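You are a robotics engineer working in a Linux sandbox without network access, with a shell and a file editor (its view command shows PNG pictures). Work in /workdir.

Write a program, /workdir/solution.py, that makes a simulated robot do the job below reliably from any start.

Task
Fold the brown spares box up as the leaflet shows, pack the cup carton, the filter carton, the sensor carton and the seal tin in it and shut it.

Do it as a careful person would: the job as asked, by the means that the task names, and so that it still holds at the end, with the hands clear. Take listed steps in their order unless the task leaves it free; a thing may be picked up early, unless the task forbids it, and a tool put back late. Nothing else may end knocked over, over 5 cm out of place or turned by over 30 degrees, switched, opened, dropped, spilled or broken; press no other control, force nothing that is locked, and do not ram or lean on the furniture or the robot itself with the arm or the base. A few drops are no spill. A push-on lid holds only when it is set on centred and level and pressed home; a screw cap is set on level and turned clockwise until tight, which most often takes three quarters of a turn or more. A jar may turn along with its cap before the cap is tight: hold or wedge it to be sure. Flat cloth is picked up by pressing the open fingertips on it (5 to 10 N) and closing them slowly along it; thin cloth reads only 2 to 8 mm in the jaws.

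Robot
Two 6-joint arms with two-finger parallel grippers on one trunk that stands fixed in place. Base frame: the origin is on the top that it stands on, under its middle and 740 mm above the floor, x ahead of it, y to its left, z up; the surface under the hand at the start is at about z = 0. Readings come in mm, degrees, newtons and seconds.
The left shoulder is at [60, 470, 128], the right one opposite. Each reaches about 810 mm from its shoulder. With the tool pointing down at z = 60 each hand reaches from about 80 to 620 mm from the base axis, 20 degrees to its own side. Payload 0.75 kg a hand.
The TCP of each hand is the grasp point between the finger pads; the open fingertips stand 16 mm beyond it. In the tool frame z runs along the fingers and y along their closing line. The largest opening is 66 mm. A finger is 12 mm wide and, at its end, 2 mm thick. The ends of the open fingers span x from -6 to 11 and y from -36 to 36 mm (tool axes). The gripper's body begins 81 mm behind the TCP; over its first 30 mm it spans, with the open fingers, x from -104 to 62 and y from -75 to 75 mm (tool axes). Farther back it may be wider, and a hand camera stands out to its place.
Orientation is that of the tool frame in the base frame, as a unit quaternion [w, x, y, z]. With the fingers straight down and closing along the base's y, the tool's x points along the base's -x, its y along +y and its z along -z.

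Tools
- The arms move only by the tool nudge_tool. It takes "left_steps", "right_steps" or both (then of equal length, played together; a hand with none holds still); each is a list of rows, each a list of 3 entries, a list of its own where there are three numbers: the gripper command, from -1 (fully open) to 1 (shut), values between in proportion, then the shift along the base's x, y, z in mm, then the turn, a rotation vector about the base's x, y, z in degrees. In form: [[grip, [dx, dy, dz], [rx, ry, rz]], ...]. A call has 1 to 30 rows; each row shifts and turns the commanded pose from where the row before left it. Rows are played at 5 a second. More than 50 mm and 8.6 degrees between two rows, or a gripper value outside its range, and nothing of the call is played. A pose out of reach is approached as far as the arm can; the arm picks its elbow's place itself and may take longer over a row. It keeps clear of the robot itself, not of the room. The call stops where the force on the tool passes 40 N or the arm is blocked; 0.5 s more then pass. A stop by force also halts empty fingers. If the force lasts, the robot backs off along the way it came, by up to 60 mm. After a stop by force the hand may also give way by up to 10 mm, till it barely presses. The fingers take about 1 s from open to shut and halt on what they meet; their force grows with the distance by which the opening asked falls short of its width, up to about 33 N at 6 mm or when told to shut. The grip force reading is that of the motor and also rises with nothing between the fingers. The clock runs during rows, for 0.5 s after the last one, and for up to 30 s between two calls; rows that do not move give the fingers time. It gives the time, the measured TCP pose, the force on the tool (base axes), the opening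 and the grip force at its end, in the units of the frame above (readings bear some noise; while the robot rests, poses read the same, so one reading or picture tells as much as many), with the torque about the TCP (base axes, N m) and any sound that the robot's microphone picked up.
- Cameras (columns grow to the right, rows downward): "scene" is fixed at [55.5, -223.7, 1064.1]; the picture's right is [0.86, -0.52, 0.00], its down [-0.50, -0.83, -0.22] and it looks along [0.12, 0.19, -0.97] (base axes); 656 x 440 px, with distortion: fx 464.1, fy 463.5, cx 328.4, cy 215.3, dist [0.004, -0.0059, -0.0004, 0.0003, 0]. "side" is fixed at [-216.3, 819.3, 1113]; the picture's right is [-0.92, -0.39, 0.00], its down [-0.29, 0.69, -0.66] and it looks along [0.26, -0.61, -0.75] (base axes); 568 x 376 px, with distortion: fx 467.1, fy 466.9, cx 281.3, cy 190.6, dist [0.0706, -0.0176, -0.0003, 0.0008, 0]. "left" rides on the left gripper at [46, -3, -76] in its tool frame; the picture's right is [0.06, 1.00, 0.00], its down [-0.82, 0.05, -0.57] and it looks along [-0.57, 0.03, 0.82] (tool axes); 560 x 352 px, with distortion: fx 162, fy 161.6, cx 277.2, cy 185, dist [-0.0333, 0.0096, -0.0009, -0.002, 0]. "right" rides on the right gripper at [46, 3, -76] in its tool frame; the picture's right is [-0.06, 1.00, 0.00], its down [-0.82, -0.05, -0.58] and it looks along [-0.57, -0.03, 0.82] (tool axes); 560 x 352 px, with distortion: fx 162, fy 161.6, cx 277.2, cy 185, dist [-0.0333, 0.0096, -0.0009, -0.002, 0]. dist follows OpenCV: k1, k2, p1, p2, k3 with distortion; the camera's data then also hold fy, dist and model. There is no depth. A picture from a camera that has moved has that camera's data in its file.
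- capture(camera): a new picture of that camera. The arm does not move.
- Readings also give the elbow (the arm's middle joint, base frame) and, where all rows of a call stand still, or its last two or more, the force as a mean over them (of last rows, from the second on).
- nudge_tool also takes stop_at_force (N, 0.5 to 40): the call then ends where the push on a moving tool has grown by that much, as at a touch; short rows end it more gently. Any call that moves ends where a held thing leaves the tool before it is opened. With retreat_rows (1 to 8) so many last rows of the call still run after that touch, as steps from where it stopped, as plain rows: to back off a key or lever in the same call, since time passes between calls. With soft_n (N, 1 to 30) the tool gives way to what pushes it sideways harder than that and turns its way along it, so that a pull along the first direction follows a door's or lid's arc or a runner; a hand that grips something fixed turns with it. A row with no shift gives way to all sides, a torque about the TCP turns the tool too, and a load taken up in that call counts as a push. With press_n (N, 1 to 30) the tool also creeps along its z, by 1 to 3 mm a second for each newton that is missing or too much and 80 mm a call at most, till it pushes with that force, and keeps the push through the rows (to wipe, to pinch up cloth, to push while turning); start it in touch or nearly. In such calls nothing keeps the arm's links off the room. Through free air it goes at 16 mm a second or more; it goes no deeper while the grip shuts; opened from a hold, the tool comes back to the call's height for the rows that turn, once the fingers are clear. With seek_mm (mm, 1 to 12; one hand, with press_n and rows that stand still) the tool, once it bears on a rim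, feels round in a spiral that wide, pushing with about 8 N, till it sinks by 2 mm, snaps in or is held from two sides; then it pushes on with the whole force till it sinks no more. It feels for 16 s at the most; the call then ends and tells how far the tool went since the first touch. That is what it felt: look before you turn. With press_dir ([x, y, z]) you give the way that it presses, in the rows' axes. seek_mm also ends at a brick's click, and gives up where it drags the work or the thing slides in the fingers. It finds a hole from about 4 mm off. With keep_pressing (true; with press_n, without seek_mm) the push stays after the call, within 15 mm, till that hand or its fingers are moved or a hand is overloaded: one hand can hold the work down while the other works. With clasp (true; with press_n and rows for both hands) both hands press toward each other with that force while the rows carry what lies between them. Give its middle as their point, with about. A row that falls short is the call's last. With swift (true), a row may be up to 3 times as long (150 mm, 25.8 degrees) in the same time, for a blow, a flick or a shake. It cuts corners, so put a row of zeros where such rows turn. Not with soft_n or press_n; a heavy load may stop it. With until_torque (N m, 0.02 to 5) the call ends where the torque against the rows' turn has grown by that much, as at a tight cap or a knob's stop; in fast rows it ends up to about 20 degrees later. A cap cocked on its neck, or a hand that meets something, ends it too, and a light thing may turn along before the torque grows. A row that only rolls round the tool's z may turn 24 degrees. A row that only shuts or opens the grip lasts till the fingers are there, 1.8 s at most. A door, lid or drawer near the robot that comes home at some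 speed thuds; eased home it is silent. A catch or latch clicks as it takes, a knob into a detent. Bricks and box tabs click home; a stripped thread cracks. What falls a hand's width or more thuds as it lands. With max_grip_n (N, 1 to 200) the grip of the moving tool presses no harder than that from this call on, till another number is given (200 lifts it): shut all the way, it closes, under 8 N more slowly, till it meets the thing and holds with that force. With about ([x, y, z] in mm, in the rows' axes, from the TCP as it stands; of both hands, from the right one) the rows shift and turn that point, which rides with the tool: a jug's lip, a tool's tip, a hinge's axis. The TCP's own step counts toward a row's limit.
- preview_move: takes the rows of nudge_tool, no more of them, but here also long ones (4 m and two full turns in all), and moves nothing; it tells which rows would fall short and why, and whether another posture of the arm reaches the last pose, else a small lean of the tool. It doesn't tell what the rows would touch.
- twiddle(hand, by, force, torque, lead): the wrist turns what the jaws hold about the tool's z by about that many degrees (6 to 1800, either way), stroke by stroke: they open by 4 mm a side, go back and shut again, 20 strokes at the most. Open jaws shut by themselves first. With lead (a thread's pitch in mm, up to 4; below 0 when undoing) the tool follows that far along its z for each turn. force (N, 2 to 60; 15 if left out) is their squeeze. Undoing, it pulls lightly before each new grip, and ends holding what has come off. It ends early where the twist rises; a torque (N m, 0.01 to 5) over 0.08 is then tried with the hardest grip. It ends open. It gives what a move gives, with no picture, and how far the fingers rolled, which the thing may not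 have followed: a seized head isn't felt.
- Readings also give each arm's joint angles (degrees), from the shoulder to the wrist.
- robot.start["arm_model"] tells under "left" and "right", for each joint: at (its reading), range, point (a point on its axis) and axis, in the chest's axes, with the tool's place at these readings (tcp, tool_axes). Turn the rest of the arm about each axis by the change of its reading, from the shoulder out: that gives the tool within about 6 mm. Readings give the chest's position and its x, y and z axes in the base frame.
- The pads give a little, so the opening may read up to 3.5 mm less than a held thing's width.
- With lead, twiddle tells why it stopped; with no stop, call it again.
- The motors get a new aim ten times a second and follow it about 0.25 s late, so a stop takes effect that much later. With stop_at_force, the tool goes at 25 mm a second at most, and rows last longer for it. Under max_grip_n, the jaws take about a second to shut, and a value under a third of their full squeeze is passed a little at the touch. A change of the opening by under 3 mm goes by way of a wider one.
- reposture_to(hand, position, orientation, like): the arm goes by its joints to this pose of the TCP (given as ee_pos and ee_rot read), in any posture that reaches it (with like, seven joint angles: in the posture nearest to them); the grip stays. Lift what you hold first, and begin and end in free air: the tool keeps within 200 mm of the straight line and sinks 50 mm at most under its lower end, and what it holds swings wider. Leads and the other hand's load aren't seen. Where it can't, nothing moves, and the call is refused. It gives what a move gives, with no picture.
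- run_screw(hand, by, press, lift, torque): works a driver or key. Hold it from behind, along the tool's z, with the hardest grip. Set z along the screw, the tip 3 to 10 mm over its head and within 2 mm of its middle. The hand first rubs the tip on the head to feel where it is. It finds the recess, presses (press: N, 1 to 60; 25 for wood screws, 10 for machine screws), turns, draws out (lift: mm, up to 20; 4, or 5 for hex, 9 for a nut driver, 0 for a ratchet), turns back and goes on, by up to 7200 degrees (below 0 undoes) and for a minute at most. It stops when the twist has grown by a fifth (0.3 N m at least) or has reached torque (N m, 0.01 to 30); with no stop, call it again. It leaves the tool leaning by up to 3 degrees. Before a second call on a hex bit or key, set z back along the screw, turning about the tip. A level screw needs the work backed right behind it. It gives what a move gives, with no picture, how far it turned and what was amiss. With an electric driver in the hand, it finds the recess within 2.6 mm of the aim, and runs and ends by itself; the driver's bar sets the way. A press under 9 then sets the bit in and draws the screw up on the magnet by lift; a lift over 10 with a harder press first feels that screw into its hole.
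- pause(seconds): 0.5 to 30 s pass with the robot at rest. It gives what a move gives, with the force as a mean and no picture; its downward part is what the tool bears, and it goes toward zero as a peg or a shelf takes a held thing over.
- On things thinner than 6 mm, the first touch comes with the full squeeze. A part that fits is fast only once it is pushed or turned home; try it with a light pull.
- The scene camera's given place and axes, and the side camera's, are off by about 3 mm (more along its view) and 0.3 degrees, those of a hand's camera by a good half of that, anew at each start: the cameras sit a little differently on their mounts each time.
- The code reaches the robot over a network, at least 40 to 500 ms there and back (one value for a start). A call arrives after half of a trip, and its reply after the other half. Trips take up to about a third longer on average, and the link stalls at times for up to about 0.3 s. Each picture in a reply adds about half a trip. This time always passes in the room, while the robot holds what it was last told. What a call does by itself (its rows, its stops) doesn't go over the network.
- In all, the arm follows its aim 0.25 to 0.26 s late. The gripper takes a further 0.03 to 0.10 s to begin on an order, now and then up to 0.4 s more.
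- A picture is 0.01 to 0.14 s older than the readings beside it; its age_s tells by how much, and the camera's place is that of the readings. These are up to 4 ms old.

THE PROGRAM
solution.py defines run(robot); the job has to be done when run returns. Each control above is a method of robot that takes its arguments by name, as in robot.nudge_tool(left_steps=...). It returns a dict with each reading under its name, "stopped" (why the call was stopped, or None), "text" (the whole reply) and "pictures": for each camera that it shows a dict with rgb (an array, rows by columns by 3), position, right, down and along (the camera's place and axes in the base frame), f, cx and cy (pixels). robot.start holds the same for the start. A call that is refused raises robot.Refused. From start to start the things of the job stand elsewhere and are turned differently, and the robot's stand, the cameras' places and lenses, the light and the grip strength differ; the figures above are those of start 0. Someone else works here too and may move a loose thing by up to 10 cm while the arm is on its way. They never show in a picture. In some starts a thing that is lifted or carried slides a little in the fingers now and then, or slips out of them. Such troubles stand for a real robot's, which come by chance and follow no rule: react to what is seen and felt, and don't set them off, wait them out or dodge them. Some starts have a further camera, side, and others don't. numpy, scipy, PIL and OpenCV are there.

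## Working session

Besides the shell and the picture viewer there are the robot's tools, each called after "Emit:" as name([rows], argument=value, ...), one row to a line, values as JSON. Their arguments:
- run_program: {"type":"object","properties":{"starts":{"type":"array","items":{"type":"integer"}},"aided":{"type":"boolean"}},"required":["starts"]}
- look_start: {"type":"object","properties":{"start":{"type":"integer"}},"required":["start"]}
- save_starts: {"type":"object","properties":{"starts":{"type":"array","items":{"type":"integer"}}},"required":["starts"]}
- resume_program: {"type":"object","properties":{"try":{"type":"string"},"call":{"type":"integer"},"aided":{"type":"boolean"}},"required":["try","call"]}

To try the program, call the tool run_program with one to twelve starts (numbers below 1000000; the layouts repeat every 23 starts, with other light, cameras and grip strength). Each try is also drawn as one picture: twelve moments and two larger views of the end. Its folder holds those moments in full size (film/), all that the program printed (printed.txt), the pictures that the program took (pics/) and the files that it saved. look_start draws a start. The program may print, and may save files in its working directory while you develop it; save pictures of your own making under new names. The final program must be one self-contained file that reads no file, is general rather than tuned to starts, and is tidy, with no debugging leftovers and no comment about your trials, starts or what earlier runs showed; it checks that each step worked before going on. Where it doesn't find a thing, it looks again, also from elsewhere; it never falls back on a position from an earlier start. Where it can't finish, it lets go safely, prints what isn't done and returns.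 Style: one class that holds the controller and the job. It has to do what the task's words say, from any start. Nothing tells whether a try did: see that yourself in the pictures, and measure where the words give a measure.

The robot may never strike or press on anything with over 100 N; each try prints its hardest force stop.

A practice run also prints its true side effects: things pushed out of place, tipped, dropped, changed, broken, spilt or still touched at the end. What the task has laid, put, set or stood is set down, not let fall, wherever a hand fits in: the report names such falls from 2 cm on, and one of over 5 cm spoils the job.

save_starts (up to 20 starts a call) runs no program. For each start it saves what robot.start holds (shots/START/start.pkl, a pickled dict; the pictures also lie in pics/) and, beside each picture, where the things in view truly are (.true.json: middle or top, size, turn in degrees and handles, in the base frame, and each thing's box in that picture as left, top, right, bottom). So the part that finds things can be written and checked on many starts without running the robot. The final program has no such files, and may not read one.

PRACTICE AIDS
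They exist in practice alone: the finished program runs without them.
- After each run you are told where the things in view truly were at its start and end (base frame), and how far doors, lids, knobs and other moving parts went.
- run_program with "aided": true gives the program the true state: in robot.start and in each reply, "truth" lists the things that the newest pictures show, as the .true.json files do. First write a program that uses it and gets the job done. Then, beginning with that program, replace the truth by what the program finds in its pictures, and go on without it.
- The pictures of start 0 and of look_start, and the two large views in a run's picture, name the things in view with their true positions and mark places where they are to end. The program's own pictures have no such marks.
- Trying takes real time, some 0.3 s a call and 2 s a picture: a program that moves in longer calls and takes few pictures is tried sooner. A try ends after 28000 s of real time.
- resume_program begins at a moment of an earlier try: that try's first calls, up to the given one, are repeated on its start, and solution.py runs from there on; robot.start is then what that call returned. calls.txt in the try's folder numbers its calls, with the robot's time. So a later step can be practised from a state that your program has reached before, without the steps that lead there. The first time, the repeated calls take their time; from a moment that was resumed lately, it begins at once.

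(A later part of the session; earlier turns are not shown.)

View /workdir/tmp/v.png

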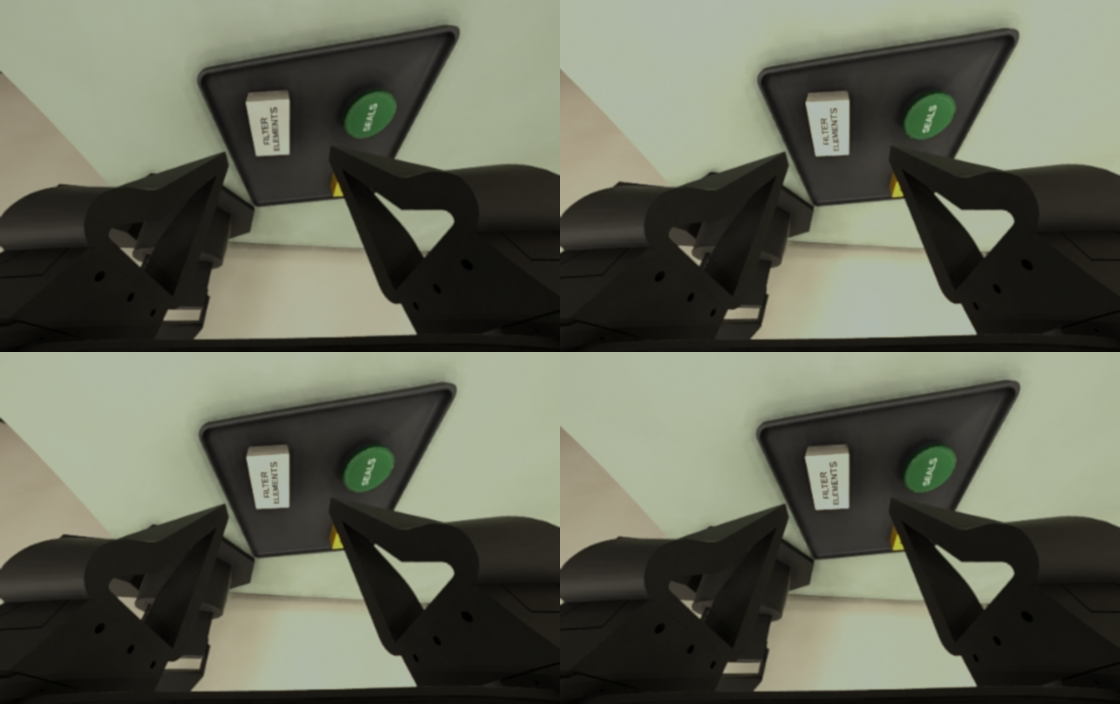

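```bash
cd /workdir; wc -l src/*.py; cat src/b_arm.py
```

```text
   154 src/a_head.py
   242 src/b_arm.py
   312 src/c_see.py
   109 src/c_zfind.py
   210 src/d_room.py
   142 src/d_zseat.py
   240 src/e_fold.py
   189 src/f_lid.py
   195 src/g_job.py
  1793 total

    # ------------------------------------------------------------------ kinematics

    @staticmethod
    def chain(hand, q):
        """Nominal pose of the TCP, with a point on each joint's axis and the axes."""
        s = SIGN[hand]
        shoulder = np.array([60.0, -470.0 * s, 128.0])
        r1 = about(2, s * q[0])
        r2 = r1 @ about(1, q[1])
        r3 = r2 @ about(1, q[2] - np.pi / 2)
        r4 = r3 @ about(0, s * q[3])
        r5 = r4 @ about(1, q[4])
        elbow = shoulder + r2 @ [60.0, 0.0, 300.0]
        wrist = elbow + 300.0 * r3[:, 0]
        points = np.array([shoulder, shoulder, elbow, wrist, wrist, wrist])
        axes = np.array([s * r1[:, 2], r1[:, 1], r1[:, 1], s * r3[:, 0], r4[:, 1], s * r5[:, 0]])
        return wrist + 200.0 * r5[:, 0], r5 @ about(0, s * q[5]) @ FLANGE, points, axes

    @staticmethod
    def inverse(hand, position, rotation, near):
        """Nominal joint angles for a pose of the TCP, with the wrist as near as may be to the given angles."""
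        s = SIGN[hand]
        wrist = position - 200.0 * rotation[:, 2] - [60.0, -470.0 * s, 128.0]
        upper, crank = np.hypot(60.0, 300.0), np.arctan2(60.0, 300.0)
        bend = np.arccos(np.clip((wrist @ wrist - upper ** 2 - 300.0 ** 2) / (600.0 * upper), -1.0, 1.0))
        waist = np.arctan2(wrist[1], wrist[0])
        lift = (np.arctan2(np.hypot(wrist[0], wrist[1]), wrist[2]) - crank
                - np.arctan2(300.0 * np.sin(bend), upper + 300.0 * np.cos(bend)))
        m = (about(2, waist) @ about(1, lift + bend + crank - np.pi / 2)).T @ rotation @ FLANGE.T
        options = [np.array([s * waist, lift, bend + crank, s * np.arctan2(k * m[1, 0], -k * m[2, 0]),
                             k * np.arccos(np.clip(m[0, 0], -1.0, 1.0)), s * np.arctan2(k * m[0, 1], k * m[0, 2])])
                   for k in (1, -1)]
        q = min(options, key=lambda q: np.abs(q - near)[3:].sum())
        return near + (q - near + np.pi) % (2 * np.pi) - np.pi

    def moments(self, hand, q):
        """Lever of the arm's weight about each joint, as a share of what it is at full stretch."""
        position, rotation, points, axes = self.chain(hand, q)
        palm = position - 110.0 * rotation[:, 2]
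        lever = np.cross(np.array([palm, (points[2] + points[3]) / 2, points[2]])[:, None] - points, [0, 0, -1.0])
        lever = (lever * axes).sum(2)
        return np.array([lever[:, 1].sum() / 1450.0, lever[:2, 2].sum() / 540.0, lever[0, 4] / 90.0])

    def offsets(self, hand, q, state):
        mine = state[SLOT[hand]]
        offset = mine[:6].copy()
        offset[[1, 2, 4]] += mine[12:15] * self.moments(hand, q)
        foot = np.array([60.0, -470.0 * SIGN[hand], 0.0])
        rotation = turn(mine[9:12])
        return np.radians(offset), foot + mine[6:9] - rotation @ foot, rotation

    def tool(self, hand, q=None, state=None):
        """True pose of the TCP at these joint readings."""
        q = self.joints[hand] if q is None else q
        offset, shift, tilt = self.offsets(hand, q, self.state if state is None else state)
        position, rotation = self.chain(hand, q + offset)[:2]
        return shift + tilt @ position, tilt @ rotation

    def solve(self, hand, position, rotation, near):
        """Joint readings at which the TCP truly has this pose."""
        q = near
        for _ in range(2):
            offset, shift, tilt = self.offsets(hand, q, self.state)
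            q = self.inverse(hand, tilt.T @ (position - shift), tilt.T @ rotation, q + offset) - offset
        return q

    @staticmethod
    def hand_balls(opening):
        return np.vstack([(FINGER + [0, opening / 2, 0, 0]) * [1, side, 1, 1] for side in (1, -1)] + [PALM])

    def within_reach(self, q):
        """Whether the joints can stand like this, with the open hand as far from the arm's foot as the robot keeps it."""
        if np.any(q < LIMITS[:, 0]) or np.any(q > LIMITS[:, 1]):
            return False
        (position, rotation), own = self.chain("left", q)[:2], self.hand_balls(OPENING)
        x, y, z = (position + own[:, :3] @ rotation.T - [53.0, 477.0, 67.0]).T
        gaps = np.hypot(np.maximum(np.hypot(x, y) - 99.0, 0.0), np.maximum(z, 0.0)) - own[:, 3]
        return bool((gaps > np.where(own[:, 2] > -30.0, 23.0, 30.0)).all())

    # ------------------------------------------------------------------ talking to the robot

    def real(self, hand):
        """The robot's own name for a hand or a camera."""
        return HANDS[1 - HANDS.index(hand)] if self.mirrored and hand in HANDS else hand

    def read(self, reply):
        flip = MIRROR if self.mirrored else np.eye(3)
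        for hand in HANDS:
            name = self.real(hand)
            rotation = Rotation.from_quat(np.roll(reply[name + "_ee_rot"], -1)).as_matrix()
            q = np.radians(np.delete(reply[name + "_joint angles"], 2))
            position, axes_now, points, axes = self.chain(hand, q)
            slopes = np.vstack([np.cross(axes, position - points).T / 0.1, np.degrees(axes.T) / 0.14, np.degrees(np.eye(6)) / 0.11])
            misses = np.concatenate([(flip @ reply[name + "_ee_pos"] - position) / 0.1,
                                     turn_of(flip @ rotation @ flip @ axes_now.T) / 0.14, np.zeros(6)])
            self.joints[hand] = q + np.linalg.lstsq(slopes, misses, rcond=None)[0]
            self.width[hand] = reply[name + "_grip_width"]
            self.force[hand] = flip @ reply[name + "_contact_force"]
        self.clicks += reply["text"].count("click")

    def reposture(self, hand, q):
        """Goes to these joint readings by the joints; afterwards the commanded pose is known exactly."""
        flip = MIRROR if self.mirrored else np.eye(3)
        position, rotation = self.chain(hand, q)[:2]
        quaternion = np.roll(Rotation.from_matrix(flip @ rotation @ flip).as_quat(), 1)
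        self.read(self.robot.reposture_to(hand=self.real(hand), position=(flip @ position).tolist(),
                                          orientation=quaternion.tolist(),
                                          like=np.insert(np.degrees(q), 2, 0.0).tolist()))
        self.order[hand] = q.copy()
        self.adrift.discard(hand)
        self.goal[hand] = self.joints[hand].copy()
        self.way[hand] = np.zeros(6)

    def friction(self, hand, q, way):
        """By how much each joint's command has to lead it to keep it moving this way."""
        lag = self.lag[hand].copy()
        lag[:, 1] -= np.array([0.3, 2.45]) * self.moments(hand, q)[0]
        return np.radians(lag[0] * (1 + way) / 2 + lag[1] * (1 - way) / 2)

    def at_ease(self, hand):
        """The command under which an arm stays where it is and pushes on nothing."""
        return self.joints[hand] + self.friction(hand, self.joints[hand], np.zeros(6))

    def yielding(self, hand, q, push):
        """By how much each joint's command has to lead it for the fingertips to push with this force."""
        position, rotation, points, axes = self.chain(hand, q)
        torque = np.cross(axes, position + rotation @ TIP - points) @ push / 1000.0
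        return torque / STIFFNESS

    def row_for(self, hand, q, opening, push):
        """The robot's rows for one entry of a track, with each joint's command leading it by its friction and by the push."""
        flip = MIRROR if self.mirrored else np.eye(3)
        lead = self.yielding(hand, q, push)
        change = np.degrees(q + lead - self.goal[hand] - self.lead[hand])
        self.way[hand] = np.clip(self.way[hand] + change / 0.06, -1.0, 1.0)
        order = q + lead + self.friction(hand, q, self.way[hand])
        before, after = self.chain(hand, self.order[hand]), self.chain(hand, order)
        shift, twist = flip @ (after[0] - before[0]), turn_of(flip @ after[1] @ before[1].T @ flip)
        parts = int(max(np.linalg.norm(shift) / 49.0, np.linalg.norm(twist) / 8.5)) + 1
        self.goal[hand], self.lead[hand], self.order[hand], self.grip[hand] = q, lead, order, opening
        return [[float(np.clip(1.0 - 2.0 * opening / OPENING, -1.0, 1.0)), (shift / parts).tolist(), (twist / parts).tolist()]] * parts

    def play(self, tracks, free=False, again=4, **options):
        """Plays tracks of (joint readings, opening, push); moves through free air teach the joints' friction.
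        A stop leaves the arms adrift: their commanded poses are then known only roughly."""
        before_all = dict(self.joints)
        rows, entries = {hand: [] for hand in tracks}, []
        for index in range(max(map(len, tracks.values()))):
            new = {hand: self.row_for(hand, *track[min(index, len(track) - 1)]) for hand, track in tracks.items()}
            count = max(map(len, new.values()))
            for hand, mine in new.items():
                rows[hand] += mine + [[mine[0][0], [0.0] * 3, [0.0] * 3]] * (count - len(mine))
            entries += [index] * count
        for first in range(0, len(entries), 30):
            reply = self.robot.nudge_tool(**{self.real(hand) + "_steps": mine[first:first + 30] for hand, mine in rows.items()}, **options)
            self.read(reply)
            if reply["stopped"] or "out of reach" in reply["text"]:
                for hand in HANDS if reply["stopped"] else tracks:
                    self.order[hand] = self.at_ease(hand)
                    self.adrift.add(hand)
                if not again or "left the tool" not in str(reply["stopped"]):
                    self.goal, self.pushing = dict(self.joints), {hand: np.zeros(3) for hand in HANDS}
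                    raise Trouble(reply["stopped"] or "a pose was out of reach")
                row = re.search(r"row (\d+)", reply["stopped"])
                done = entries[min(first + (int(row[1]) if row else 30), len(entries)) - 1]
                rest = {hand: [(self.goal[hand], self.grip[hand], self.pushing[hand])] for hand in HANDS}
                rest.update({hand: track[min(done, len(track) - 1):] for hand, track in tracks.items()})
                return self.play(rest, False, again - 1, **options) if len(entries) > 1 else None
        for hand in set(tracks) - self.adrift if free else ():
            short = np.degrees(self.goal[hand] - self.joints[hand])
            moved = np.degrees(np.abs(self.joints[hand] - before_all[hand])) > 0.1
            for row, way in enumerate((1, -1)):
                self.lag[hand][row] += 0.6 * np.clip(short, -0.6, 0.6) * (self.way[hand] == way) * (moved | (short * way > 0))

    # ------------------------------------------------------------------ moves

    def box_pose(self, state=None):
        x, y, yaw = (self.state if state is None else state)[SLOT["box"]]
        return np.array([x, y, 0.0]), about(2, np.radians(yaw))

    def place(self, point, rotation, finger=0, opening=0.0):
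        """Pose of the TCP that brings a fingertip (+1, -1; 0 for the middle) to a point of the box frame."""
        origin, yaw = self.box_pose()
        return origin + yaw @ (point - rotation @ (TIP + [0.0, finger * opening / 2, 0.0])), yaw @ rotation

    def fingertip(self, hand, finger=0):
        """Where a fingertip is, in the box frame."""
        origin, yaw = self.box_pose()
        position, rotation = self.tool(hand)
        return yaw.T @ (position + rotation @ (TIP + [0.0, finger * self.width[hand] / 2, 0.0]) - origin)

    def here(self, hand, opening):
        """The stop at which a hand stands."""
        return Stop(self.fingertip(hand), self.box_pose()[1].T @ self.tool(hand, self.goal[hand])[1], 0, opening)

    def wait(self, seconds):
        self.read(self.robot.pause(seconds=seconds))

    def relax(self, hand):
        """Takes all push off an arm where it stands."""
        self.goal[hand], self.lead[hand], self.way[hand], self.pushing[hand] = self.joints[hand], np.zeros(6), np.zeros(6), np.zeros(3)
        self.play({hand: [(self.goal[hand], self.grip[hand], self.pushing[hand])] * 2})

    def track(self, hand, stops, step=12.0):
        """Rows through stops of (pose, opening, push in the base frame), in straight lines of the fingertips."""
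        q, opening, push = self.goal[hand], self.grip[hand], self.pushing[hand]
        position, rotation = self.tool(hand, q)
        rows = []
        for (new_position, new_rotation), new_opening, new_push in stops:
            tip, new_tip = position + rotation @ TIP, new_position + new_rotation @ TIP
            swing = turn_of(new_rotation @ rotation.T)
            count = int(max(np.linalg.norm(new_tip - tip) / step, np.linalg.norm(swing) / min(6.5, step / 2),
                            abs(new_opening - opening) / 14.0, np.linalg.norm(new_push - push) / 2.5)) + 1
            for share in np.arange(1, count + 1) / count:
                now = turn(swing * share) @ rotation
                q = np.clip(self.solve(hand, tip + (new_tip - tip) * share - now @ TIP, now, q), *ENDS.T)
                rows.append((q, opening + (new_opening - opening) * share, push + (new_push - push) * share))
            position, rotation, opening, push = new_position, new_rotation, new_opening, new_push
        self.pushing[hand] = push
        return rows

    def move(self, hand, stops, step=12.0, free=False, **options):
        """Goes through stops of (point, rotation, finger, opening, push), all in the box frame."""
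        yaw = self.box_pose()[1]
        stops = [(self.place(*stop[:4]), stop.opening, yaw @ stop.push) for stop in stops]
        self.play({hand: self.track(hand, stops, step)}, free, **options)

    def move_both(self, left, right, step=12.0):
        """Takes each hand to a stop, both in the same time."""
        yaw = self.box_pose()[1]
        tracks = {hand: self.track(hand, [(self.place(*stop[:4]), stop.opening, yaw @ stop.push)], step)
                  for hand, stop in zip(HANDS, (left, right))}
        count = max(map(len, tracks.values()))
        self.play({hand: [track[index * len(track) // count] for index in range(count)] for hand, track in tracks.items()})

    def swing(self, hand, start, end):
        """Joint readings for the rows that take the joints straight from one posture to another."""
        poses = [self.chain(hand, start + (end - start) * share) for share in np.linspace(0.0, 1.0, 13)]
        count = int(12 * max(max(np.linalg.norm(b[0] - a[0]) / 30.0, np.linalg.norm(turn_of(b[1] @ a[1].T)) / 6.5)
                             for a, b in zip(poses, poses[1:]))) + 1
        return [start + (end - start) * share for share in np.arange(1, count + 1) / count]
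```

```bash
cd /workdir; cat src/c_zfind.py; sed -n 1,80p src/c_see.py
```

```text
    # ------------------------------------------------------------------ finding things

    def locate(self, views, evidence, solids, near, reach, yaws, grain, allowed=None):
        """Where on the table, within reach of a point, solids cover most evidence: (share of a full match, x, y, yaw).

        Solids are (weight, corners) and are painted one over the other as the cameras would see them."""
        def shadows(eye, yaw):
            for weight, corners in solids:
                points = corners @ about(2, np.radians(yaw)).T + [*near, 0.0]
                yield weight, eye[:2] + (points - eye)[:, :2] * eye[2] / np.maximum(eye[2] - points[:, 2:], 0.3 * eye[2]) - near

        scores, full = 0.0, 0.0
        for view, image in zip(views, evidence):
            camera = self.camera(view)
            half = int(max(np.abs(shadow).max() for yaw in yaws for _, shadow in shadows(camera[0], yaw)) / grain) + 2
            axis = grain * np.arange(-half - int(reach / grain), half + int(reach / grain) + 1)
            ground = np.stack(np.meshgrid(near[0] + axis, near[1] + axis, [0.0]), -1)[:, :, 0]
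            plan = self.sample(image, self.project(view, camera, ground), 0.0).astype(np.float32)
            stamps = np.zeros((len(yaws), 2 * half + 1, 2 * half + 1), np.float32)
            for stamp, yaw in zip(stamps, yaws):
                for weight, shadow in shadows(camera[0], yaw):
                    cv2.fillConvexPoly(stamp, cv2.convexHull(np.int32(16 * (shadow / grain + half))), weight, shift=4)
            scores = scores + np.array([cv2.matchTemplate(plan, stamp, cv2.TM_CCORR) for stamp in stamps])
            full = full + np.abs(stamps).sum((1, 2))[:, None, None]
        places = ground[half:-half, half:-half, :2]
        scores = np.where(allowed(places) if allowed else True, scores / np.sqrt(full * full.max()), -1.0)
        turned, row, column = np.unravel_index(scores.argmax(), scores.shape)
        return (float(scores.max()), *places[row, column], yaws[turned])

    def find_box(self, views, near=(180.0, 0.0, 0.0), reach=260.0, swing=180):
        """Looks for the box, in the shape that it is thought to have, around a pose or else all over the table."""
        panels = [shift + np.array([[*corner, z] for corner in self.outline(name) for z in (0.0, CARD)]) @ rotation.T
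                  for name, (shift, rotation) in self.frames(local=True).items()]
        ring = np.array([[-14.0, -14.0, 0.0], [14.0, -14.0, 0.0], [14.0, 14.0, 0.0], [-14.0, 14.0, 0.0]])
        solids = [(-1.0, (panel[:, None] + ring).reshape(-1, 3)) for panel in panels] + [(1.0, panel) for panel in panels]
        evidence = [view["card"] for view in views]
        _, x, y, yaw = self.locate(views, evidence, solids, np.array(near[:2]), reach, near[2] + np.arange(-swing, swing, 5), 5.0)
        share, *pose = self.locate(views, evidence, solids, np.array([x, y]), 30.0, yaw + np.arange(-6, 7), 2.0)
        return share, np.array(pose)

    def find_leaflet(self, view):
        """Finds the foot of the leaflet, a white board with brown figures that faces the blank and leans back by 30 degrees."""
        def board(half, low, high):
            return np.array([[x, y, 0.0] for x in (-half, half) for y in (low, high)]) @ turn([60, 0, 0]).T

        front = np.array([[x, y, 0.0] for x in (-235.0, 235.0) for y in (-25.0, 0.0)])
        solids = [(-1.0, np.vstack([front, board(235.0, 0.0, 150.0)])), (1.0, board(210.0, 0.0, 150.0)), (0.3, board(190.0, 20.0, 150.0))]
        figures = cv2.erode(np.uint8(view["card"] > 0), np.ones((5, 5)))
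        near_figure = np.clip(2.0 - cv2.distanceTransform(1 - figures, cv2.DIST_L2, 3) / (0.07 * view["focus"][0]), 0.0, 1.0)
        white = np.minimum(np.maximum((view["red"] + 0.01) / 0.02, -1.0), near_figure)
        evidence = [(view["light"] > 110.0) * np.where(view["brown"] > 0.14, -0.3, white)]
        blank, yaws = self.state[SLOT["box"]][:2], np.arange(-180, 180, 5)
        _, x, y, yaw = self.locate([view], evidence, solids, blank, 360.0, yaws, 6.0,
                                   lambda places: np.array([unit(places - blank) @ turn([0, 0, yaw])[:2, 1] > 0.6 for yaw in yaws]))
        share, x, y, yaw = self.locate([view], evidence, solids, np.array([x, y]), 50.0, yaw + np.arange(-6, 7), 2.5)
        self.log("leaflet", round(share, 2), x, y, yaw)
        if share > 0.15:
            self.leaflet = (np.array([x, y, 0.0]), turn([0, 0, yaw]) @ turn([60, 0, 0]))

    @staticmethod
    def colour_of(name, view):
        """For each pixel how much it looks like a spare, from -1 to 1. Glare makes any of them pale."""
        light, red, green = view["light"], view["red"], view["green"]
        tests = {"cup carton": [(-red - green - np.interp(light, [90.0, 150.0], [0.45, 0.1])) / 0.06, (light - 25.0) / 10.0],
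                 "seal tin": [(-red - 0.16) / 0.06, (green + 0.05) / 0.05, (light - 25.0) / 10.0],
                 "sensor carton": [(green - 1.5 * red - 0.05) / 0.04, (green - np.interp(light, [130.0, 200.0], [0.35, 0.14])) / 0.06, (red + 0.03) / 0.03],
                 "filter carton": [(light - 100.0) / 25.0, (red + 0.07) / 0.02, (red - green + 0.085) / 0.03, (0.09 - green) / 0.04]}
        unlike_table = np.max([(light - 205.0) / 10.0, (0.03 - green) / 0.02, (red + 0.005) / 0.015], 0)
        pale = np.min([(light - 115.0) / 20.0, (0.12 - red - 0.3 * green) / 0.03, unlike_table], 0)
        return np.maximum(np.clip(np.min(tests[name], 0), -1.0, 1.0), np.clip(pale, -1.0, 0.3))

    @staticmethod
    def footprint(size, margin=0.0):
        """Outline about its own middle of a spare with this length, width and height."""
        half = np.array(size[:2]) / 2 + margin
        if size[0] == size[1]:
            return half * [[np.cos(angle), np.sin(angle)] for angle in np.radians(range(0, 360, 20))]
        return half * [[-1, -1], [1, -1], [1, 1], [-1, 1]]

    def lies(self, name):
        """Outline of a spare where it was last seen, in the box frame."""
        (origin, yaw), spare = self.box_pose(), self.spares[name]
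        return (self.footprint(spare.size) @ turn([0, 0, spare.yaw])[:2, :2].T + spare.middle - origin[:2]) @ yaw[:2, :2]

    def find_spare(self, name, view, near, reach, least):
        """Looks for a spare near a point, apart from the others and the leaflet. Notes it if it has this share of a full match.
        After a mishap it may stand on edge, but since a half hidden one looks like that, such a match has to be close."""
        def allowed(places):
            gaps = [np.linalg.norm(places - spare.middle, axis=2) for other, spare in self.spares.items() if other != name]
            gaps.append(self.off_leaflet(places.reshape(-1, 2) @ np.eye(2, 3)).reshape(places.shape[:2]))
            return np.min(gaps, 0) > 25.0

        def match(size):
            solids = [(weight, np.array([[*corner, TRAY + z] for corner in self.footprint(size, margin) for z in (bottom, size[2])]))
                      for weight, margin, bottom in ((-1.0, 8.0, 0.0), (0.2, 0.0, 0.0), (1.0, 0.0, size[2]))]
            coarse, fine = (np.zeros(1), np.zeros(1)) if size[0] == size[1] else (np.arange(0, 180, 15), np.arange(-12, 13, 2))
            _, x, y, yaw = self.locate([view], evidence, solids, near, reach, coarse, 3.0, allowed)
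            for _ in range(2):
                share, x, y, yaw = self.locate([view], evidence, solids, np.array([x, y]), 14.0, yaw + fine, 1.0, allowed)
            self.log("  look for", name, view["name"], round(share, 2), round(x), round(y), size)
            return share if size == SPARES[name] else 2.0 * share - 0.85, Spare(np.array([x, y]), yaw, size)

        evidence, (length, width, height) = [self.colour_of(name, view)], SPARES[name]
        sizes = [SPARES[name]] + [(length, height, width), (width, height, length)] * bool(self.tries)
        share, spare = max(map(match, sizes), key=lambda entry: entry[0])
        if share > least:
            self.spares[name] = spare
        return share > least

    # ------------------------------------------------------------------ pictures

    def view_of(self, name, picture):
        """A picture with its camera's data, in the working frame."""
        rgb, cx, dist = picture["rgb"], picture["cx"], np.array(picture.get("dist", np.zeros(5)), float)
        position = np.array(picture["position"], float)
        rotation = Rotation.from_matrix(np.array([picture["right"], picture["down"], picture["along"]]).T).as_matrix()
        if self.mirrored:
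            rgb, cx, dist = rgb[:, ::-1], rgb.shape[1] - 1 - cx, dist * [1, 1, 1, -1, 1]
            position, rotation = MIRROR @ position, MIRROR @ rotation @ np.diag([-1.0, 1.0, 1.0])
        view = {"name": name, "dist": dist, "position": position, "rotation": rotation, "jolt": np.zeros(6),
                "focus": np.array([picture["f"], picture.get("fy", picture["f"])]), "middle": np.array([cx, picture["cy"]]),
                "joints": dict(self.joints)}
        if name in HANDS:
            tcp, axes = self.chain(name, self.joints[name])[:2]
            view.update(position=axes.T @ (position - tcp), rotation=axes.T @ rotation)
        rgb = cv2.GaussianBlur(np.ascontiguousarray(rgb, np.float32), (0, 0), 0.6)
        rgb = rgb * self.gain(view, rgb)
        light = rgb.mean(2)
        red, green = (rgb[..., 0] - rgb[..., 1]) / (light + 20.0), (rgb[..., 1] - rgb[..., 2]) / (light + 20.0)
        brown = red + 0.3 * green
        card = 1.0 * ((brown > 0.16) & (light > 40.0)) - 1.0 * ((brown < 0.12) & (light > 115.0))
        view.update(rgb=rgb, light=light, red=red, green=green, brown=brown, card=card)
        return view

    def gain(self, view, rgb):
        """Gains that give the table its usual colour, from the greenest of what a camera's first pictures show around the box."""
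        name = self.real(view["name"])
        colours = self.colours.get(name, np.zeros((0, 3)))
        if len(colours) < 1500:
            pixels = self.project(view, self.camera(view), np.array(list(product(range(0, 340, 8), range(-400, 400, 8), [0.0]))))
            around = 1 - cv2.dilate(self.silhouette({**view, "light": rgb[..., 0]}, self.state).astype(np.uint8), np.ones((15, 15)))
            seen = np.stack([self.sample(rgb[..., band] * around, pixels, 0.0) for band in range(3)], 1)
            colours = self.colours[name] = np.vstack([colours, seen[seen.mean(1) > 70.0]])
        if len(colours) < 50:
            return 1.0
        colours = colours[colours.mean(1) > 0.7 * np.percentile(colours.mean(1), 95)]
        order = np.argsort(colours[:, 0] / colours[:, 1])
        return TABLE / np.median(colours[order[len(order) // 20:len(order) // 4]], 0)

    def capture(self, name):
        if name in HANDS:
            self.wait(0.5)
        return self.view_of(name, self.robot.capture(camera=self.real(name))["pictures"][self.real(name)])

    def camera(self, view, state=None):
        """True place and axes of the camera that took a picture."""
        state = self.state if state is None else state
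        name = view["name"]
        error = state[SLOT[name]][-6:]
        position, rotation = view["position"] + error[:3], turn(error[3:]) @ view["rotation"]
        if name in HANDS:
            tcp, axes = self.tool(name, view["joints"][name], state)
            position, rotation = tcp + axes @ position, axes @ rotation
        return position + view["jolt"][:3], turn(view["jolt"][3:]) @ rotation

    @staticmethod
    def project(view, camera, points):
        """Pixels of points; NaN for points far outside the field of view."""
        local = (points - camera[0]) @ camera[1]
        depth = np.where(local[..., 2] > 5.0, local[..., 2], np.nan)
        x, y = local[..., 0] / depth, local[..., 1] / depth
        k, r2 = view["dist"], x * x + y * y
        scale = 1.0 + k[0] * np.minimum(r2, 5.0) + k[1] * np.minimum(r2, 5.0) ** 2
        return np.stack([x * scale + 2 * k[2] * x * y + k[3] * (r2 + 2 * x * x),
                         y * scale + k[2] * (r2 + 2 * y * y) + 2 * k[3] * x * y], -1) * view["focus"] + view["middle"]

    @staticmethod
    def sample(image, pixels, outside=np.nan):
        pixels = np.nan_to_num(pixels, nan=-9.0)
        return map_coordinates(image, [pixels[..., 1], pixels[..., 0]], order=1, cval=outside)

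    def see_fingers(self, view):
        """Learns how a hand's camera sits on its mount from where its picture shows the fingertips."""
        hand, steps = view["name"], np.arange(-7.0, 7.1, 0.25)
        slot = SLOT[hand][-6:]

        def pixels(error, y):
            camera = view["position"] + error[:3], turn(error[3:]) @ view["rotation"]
```

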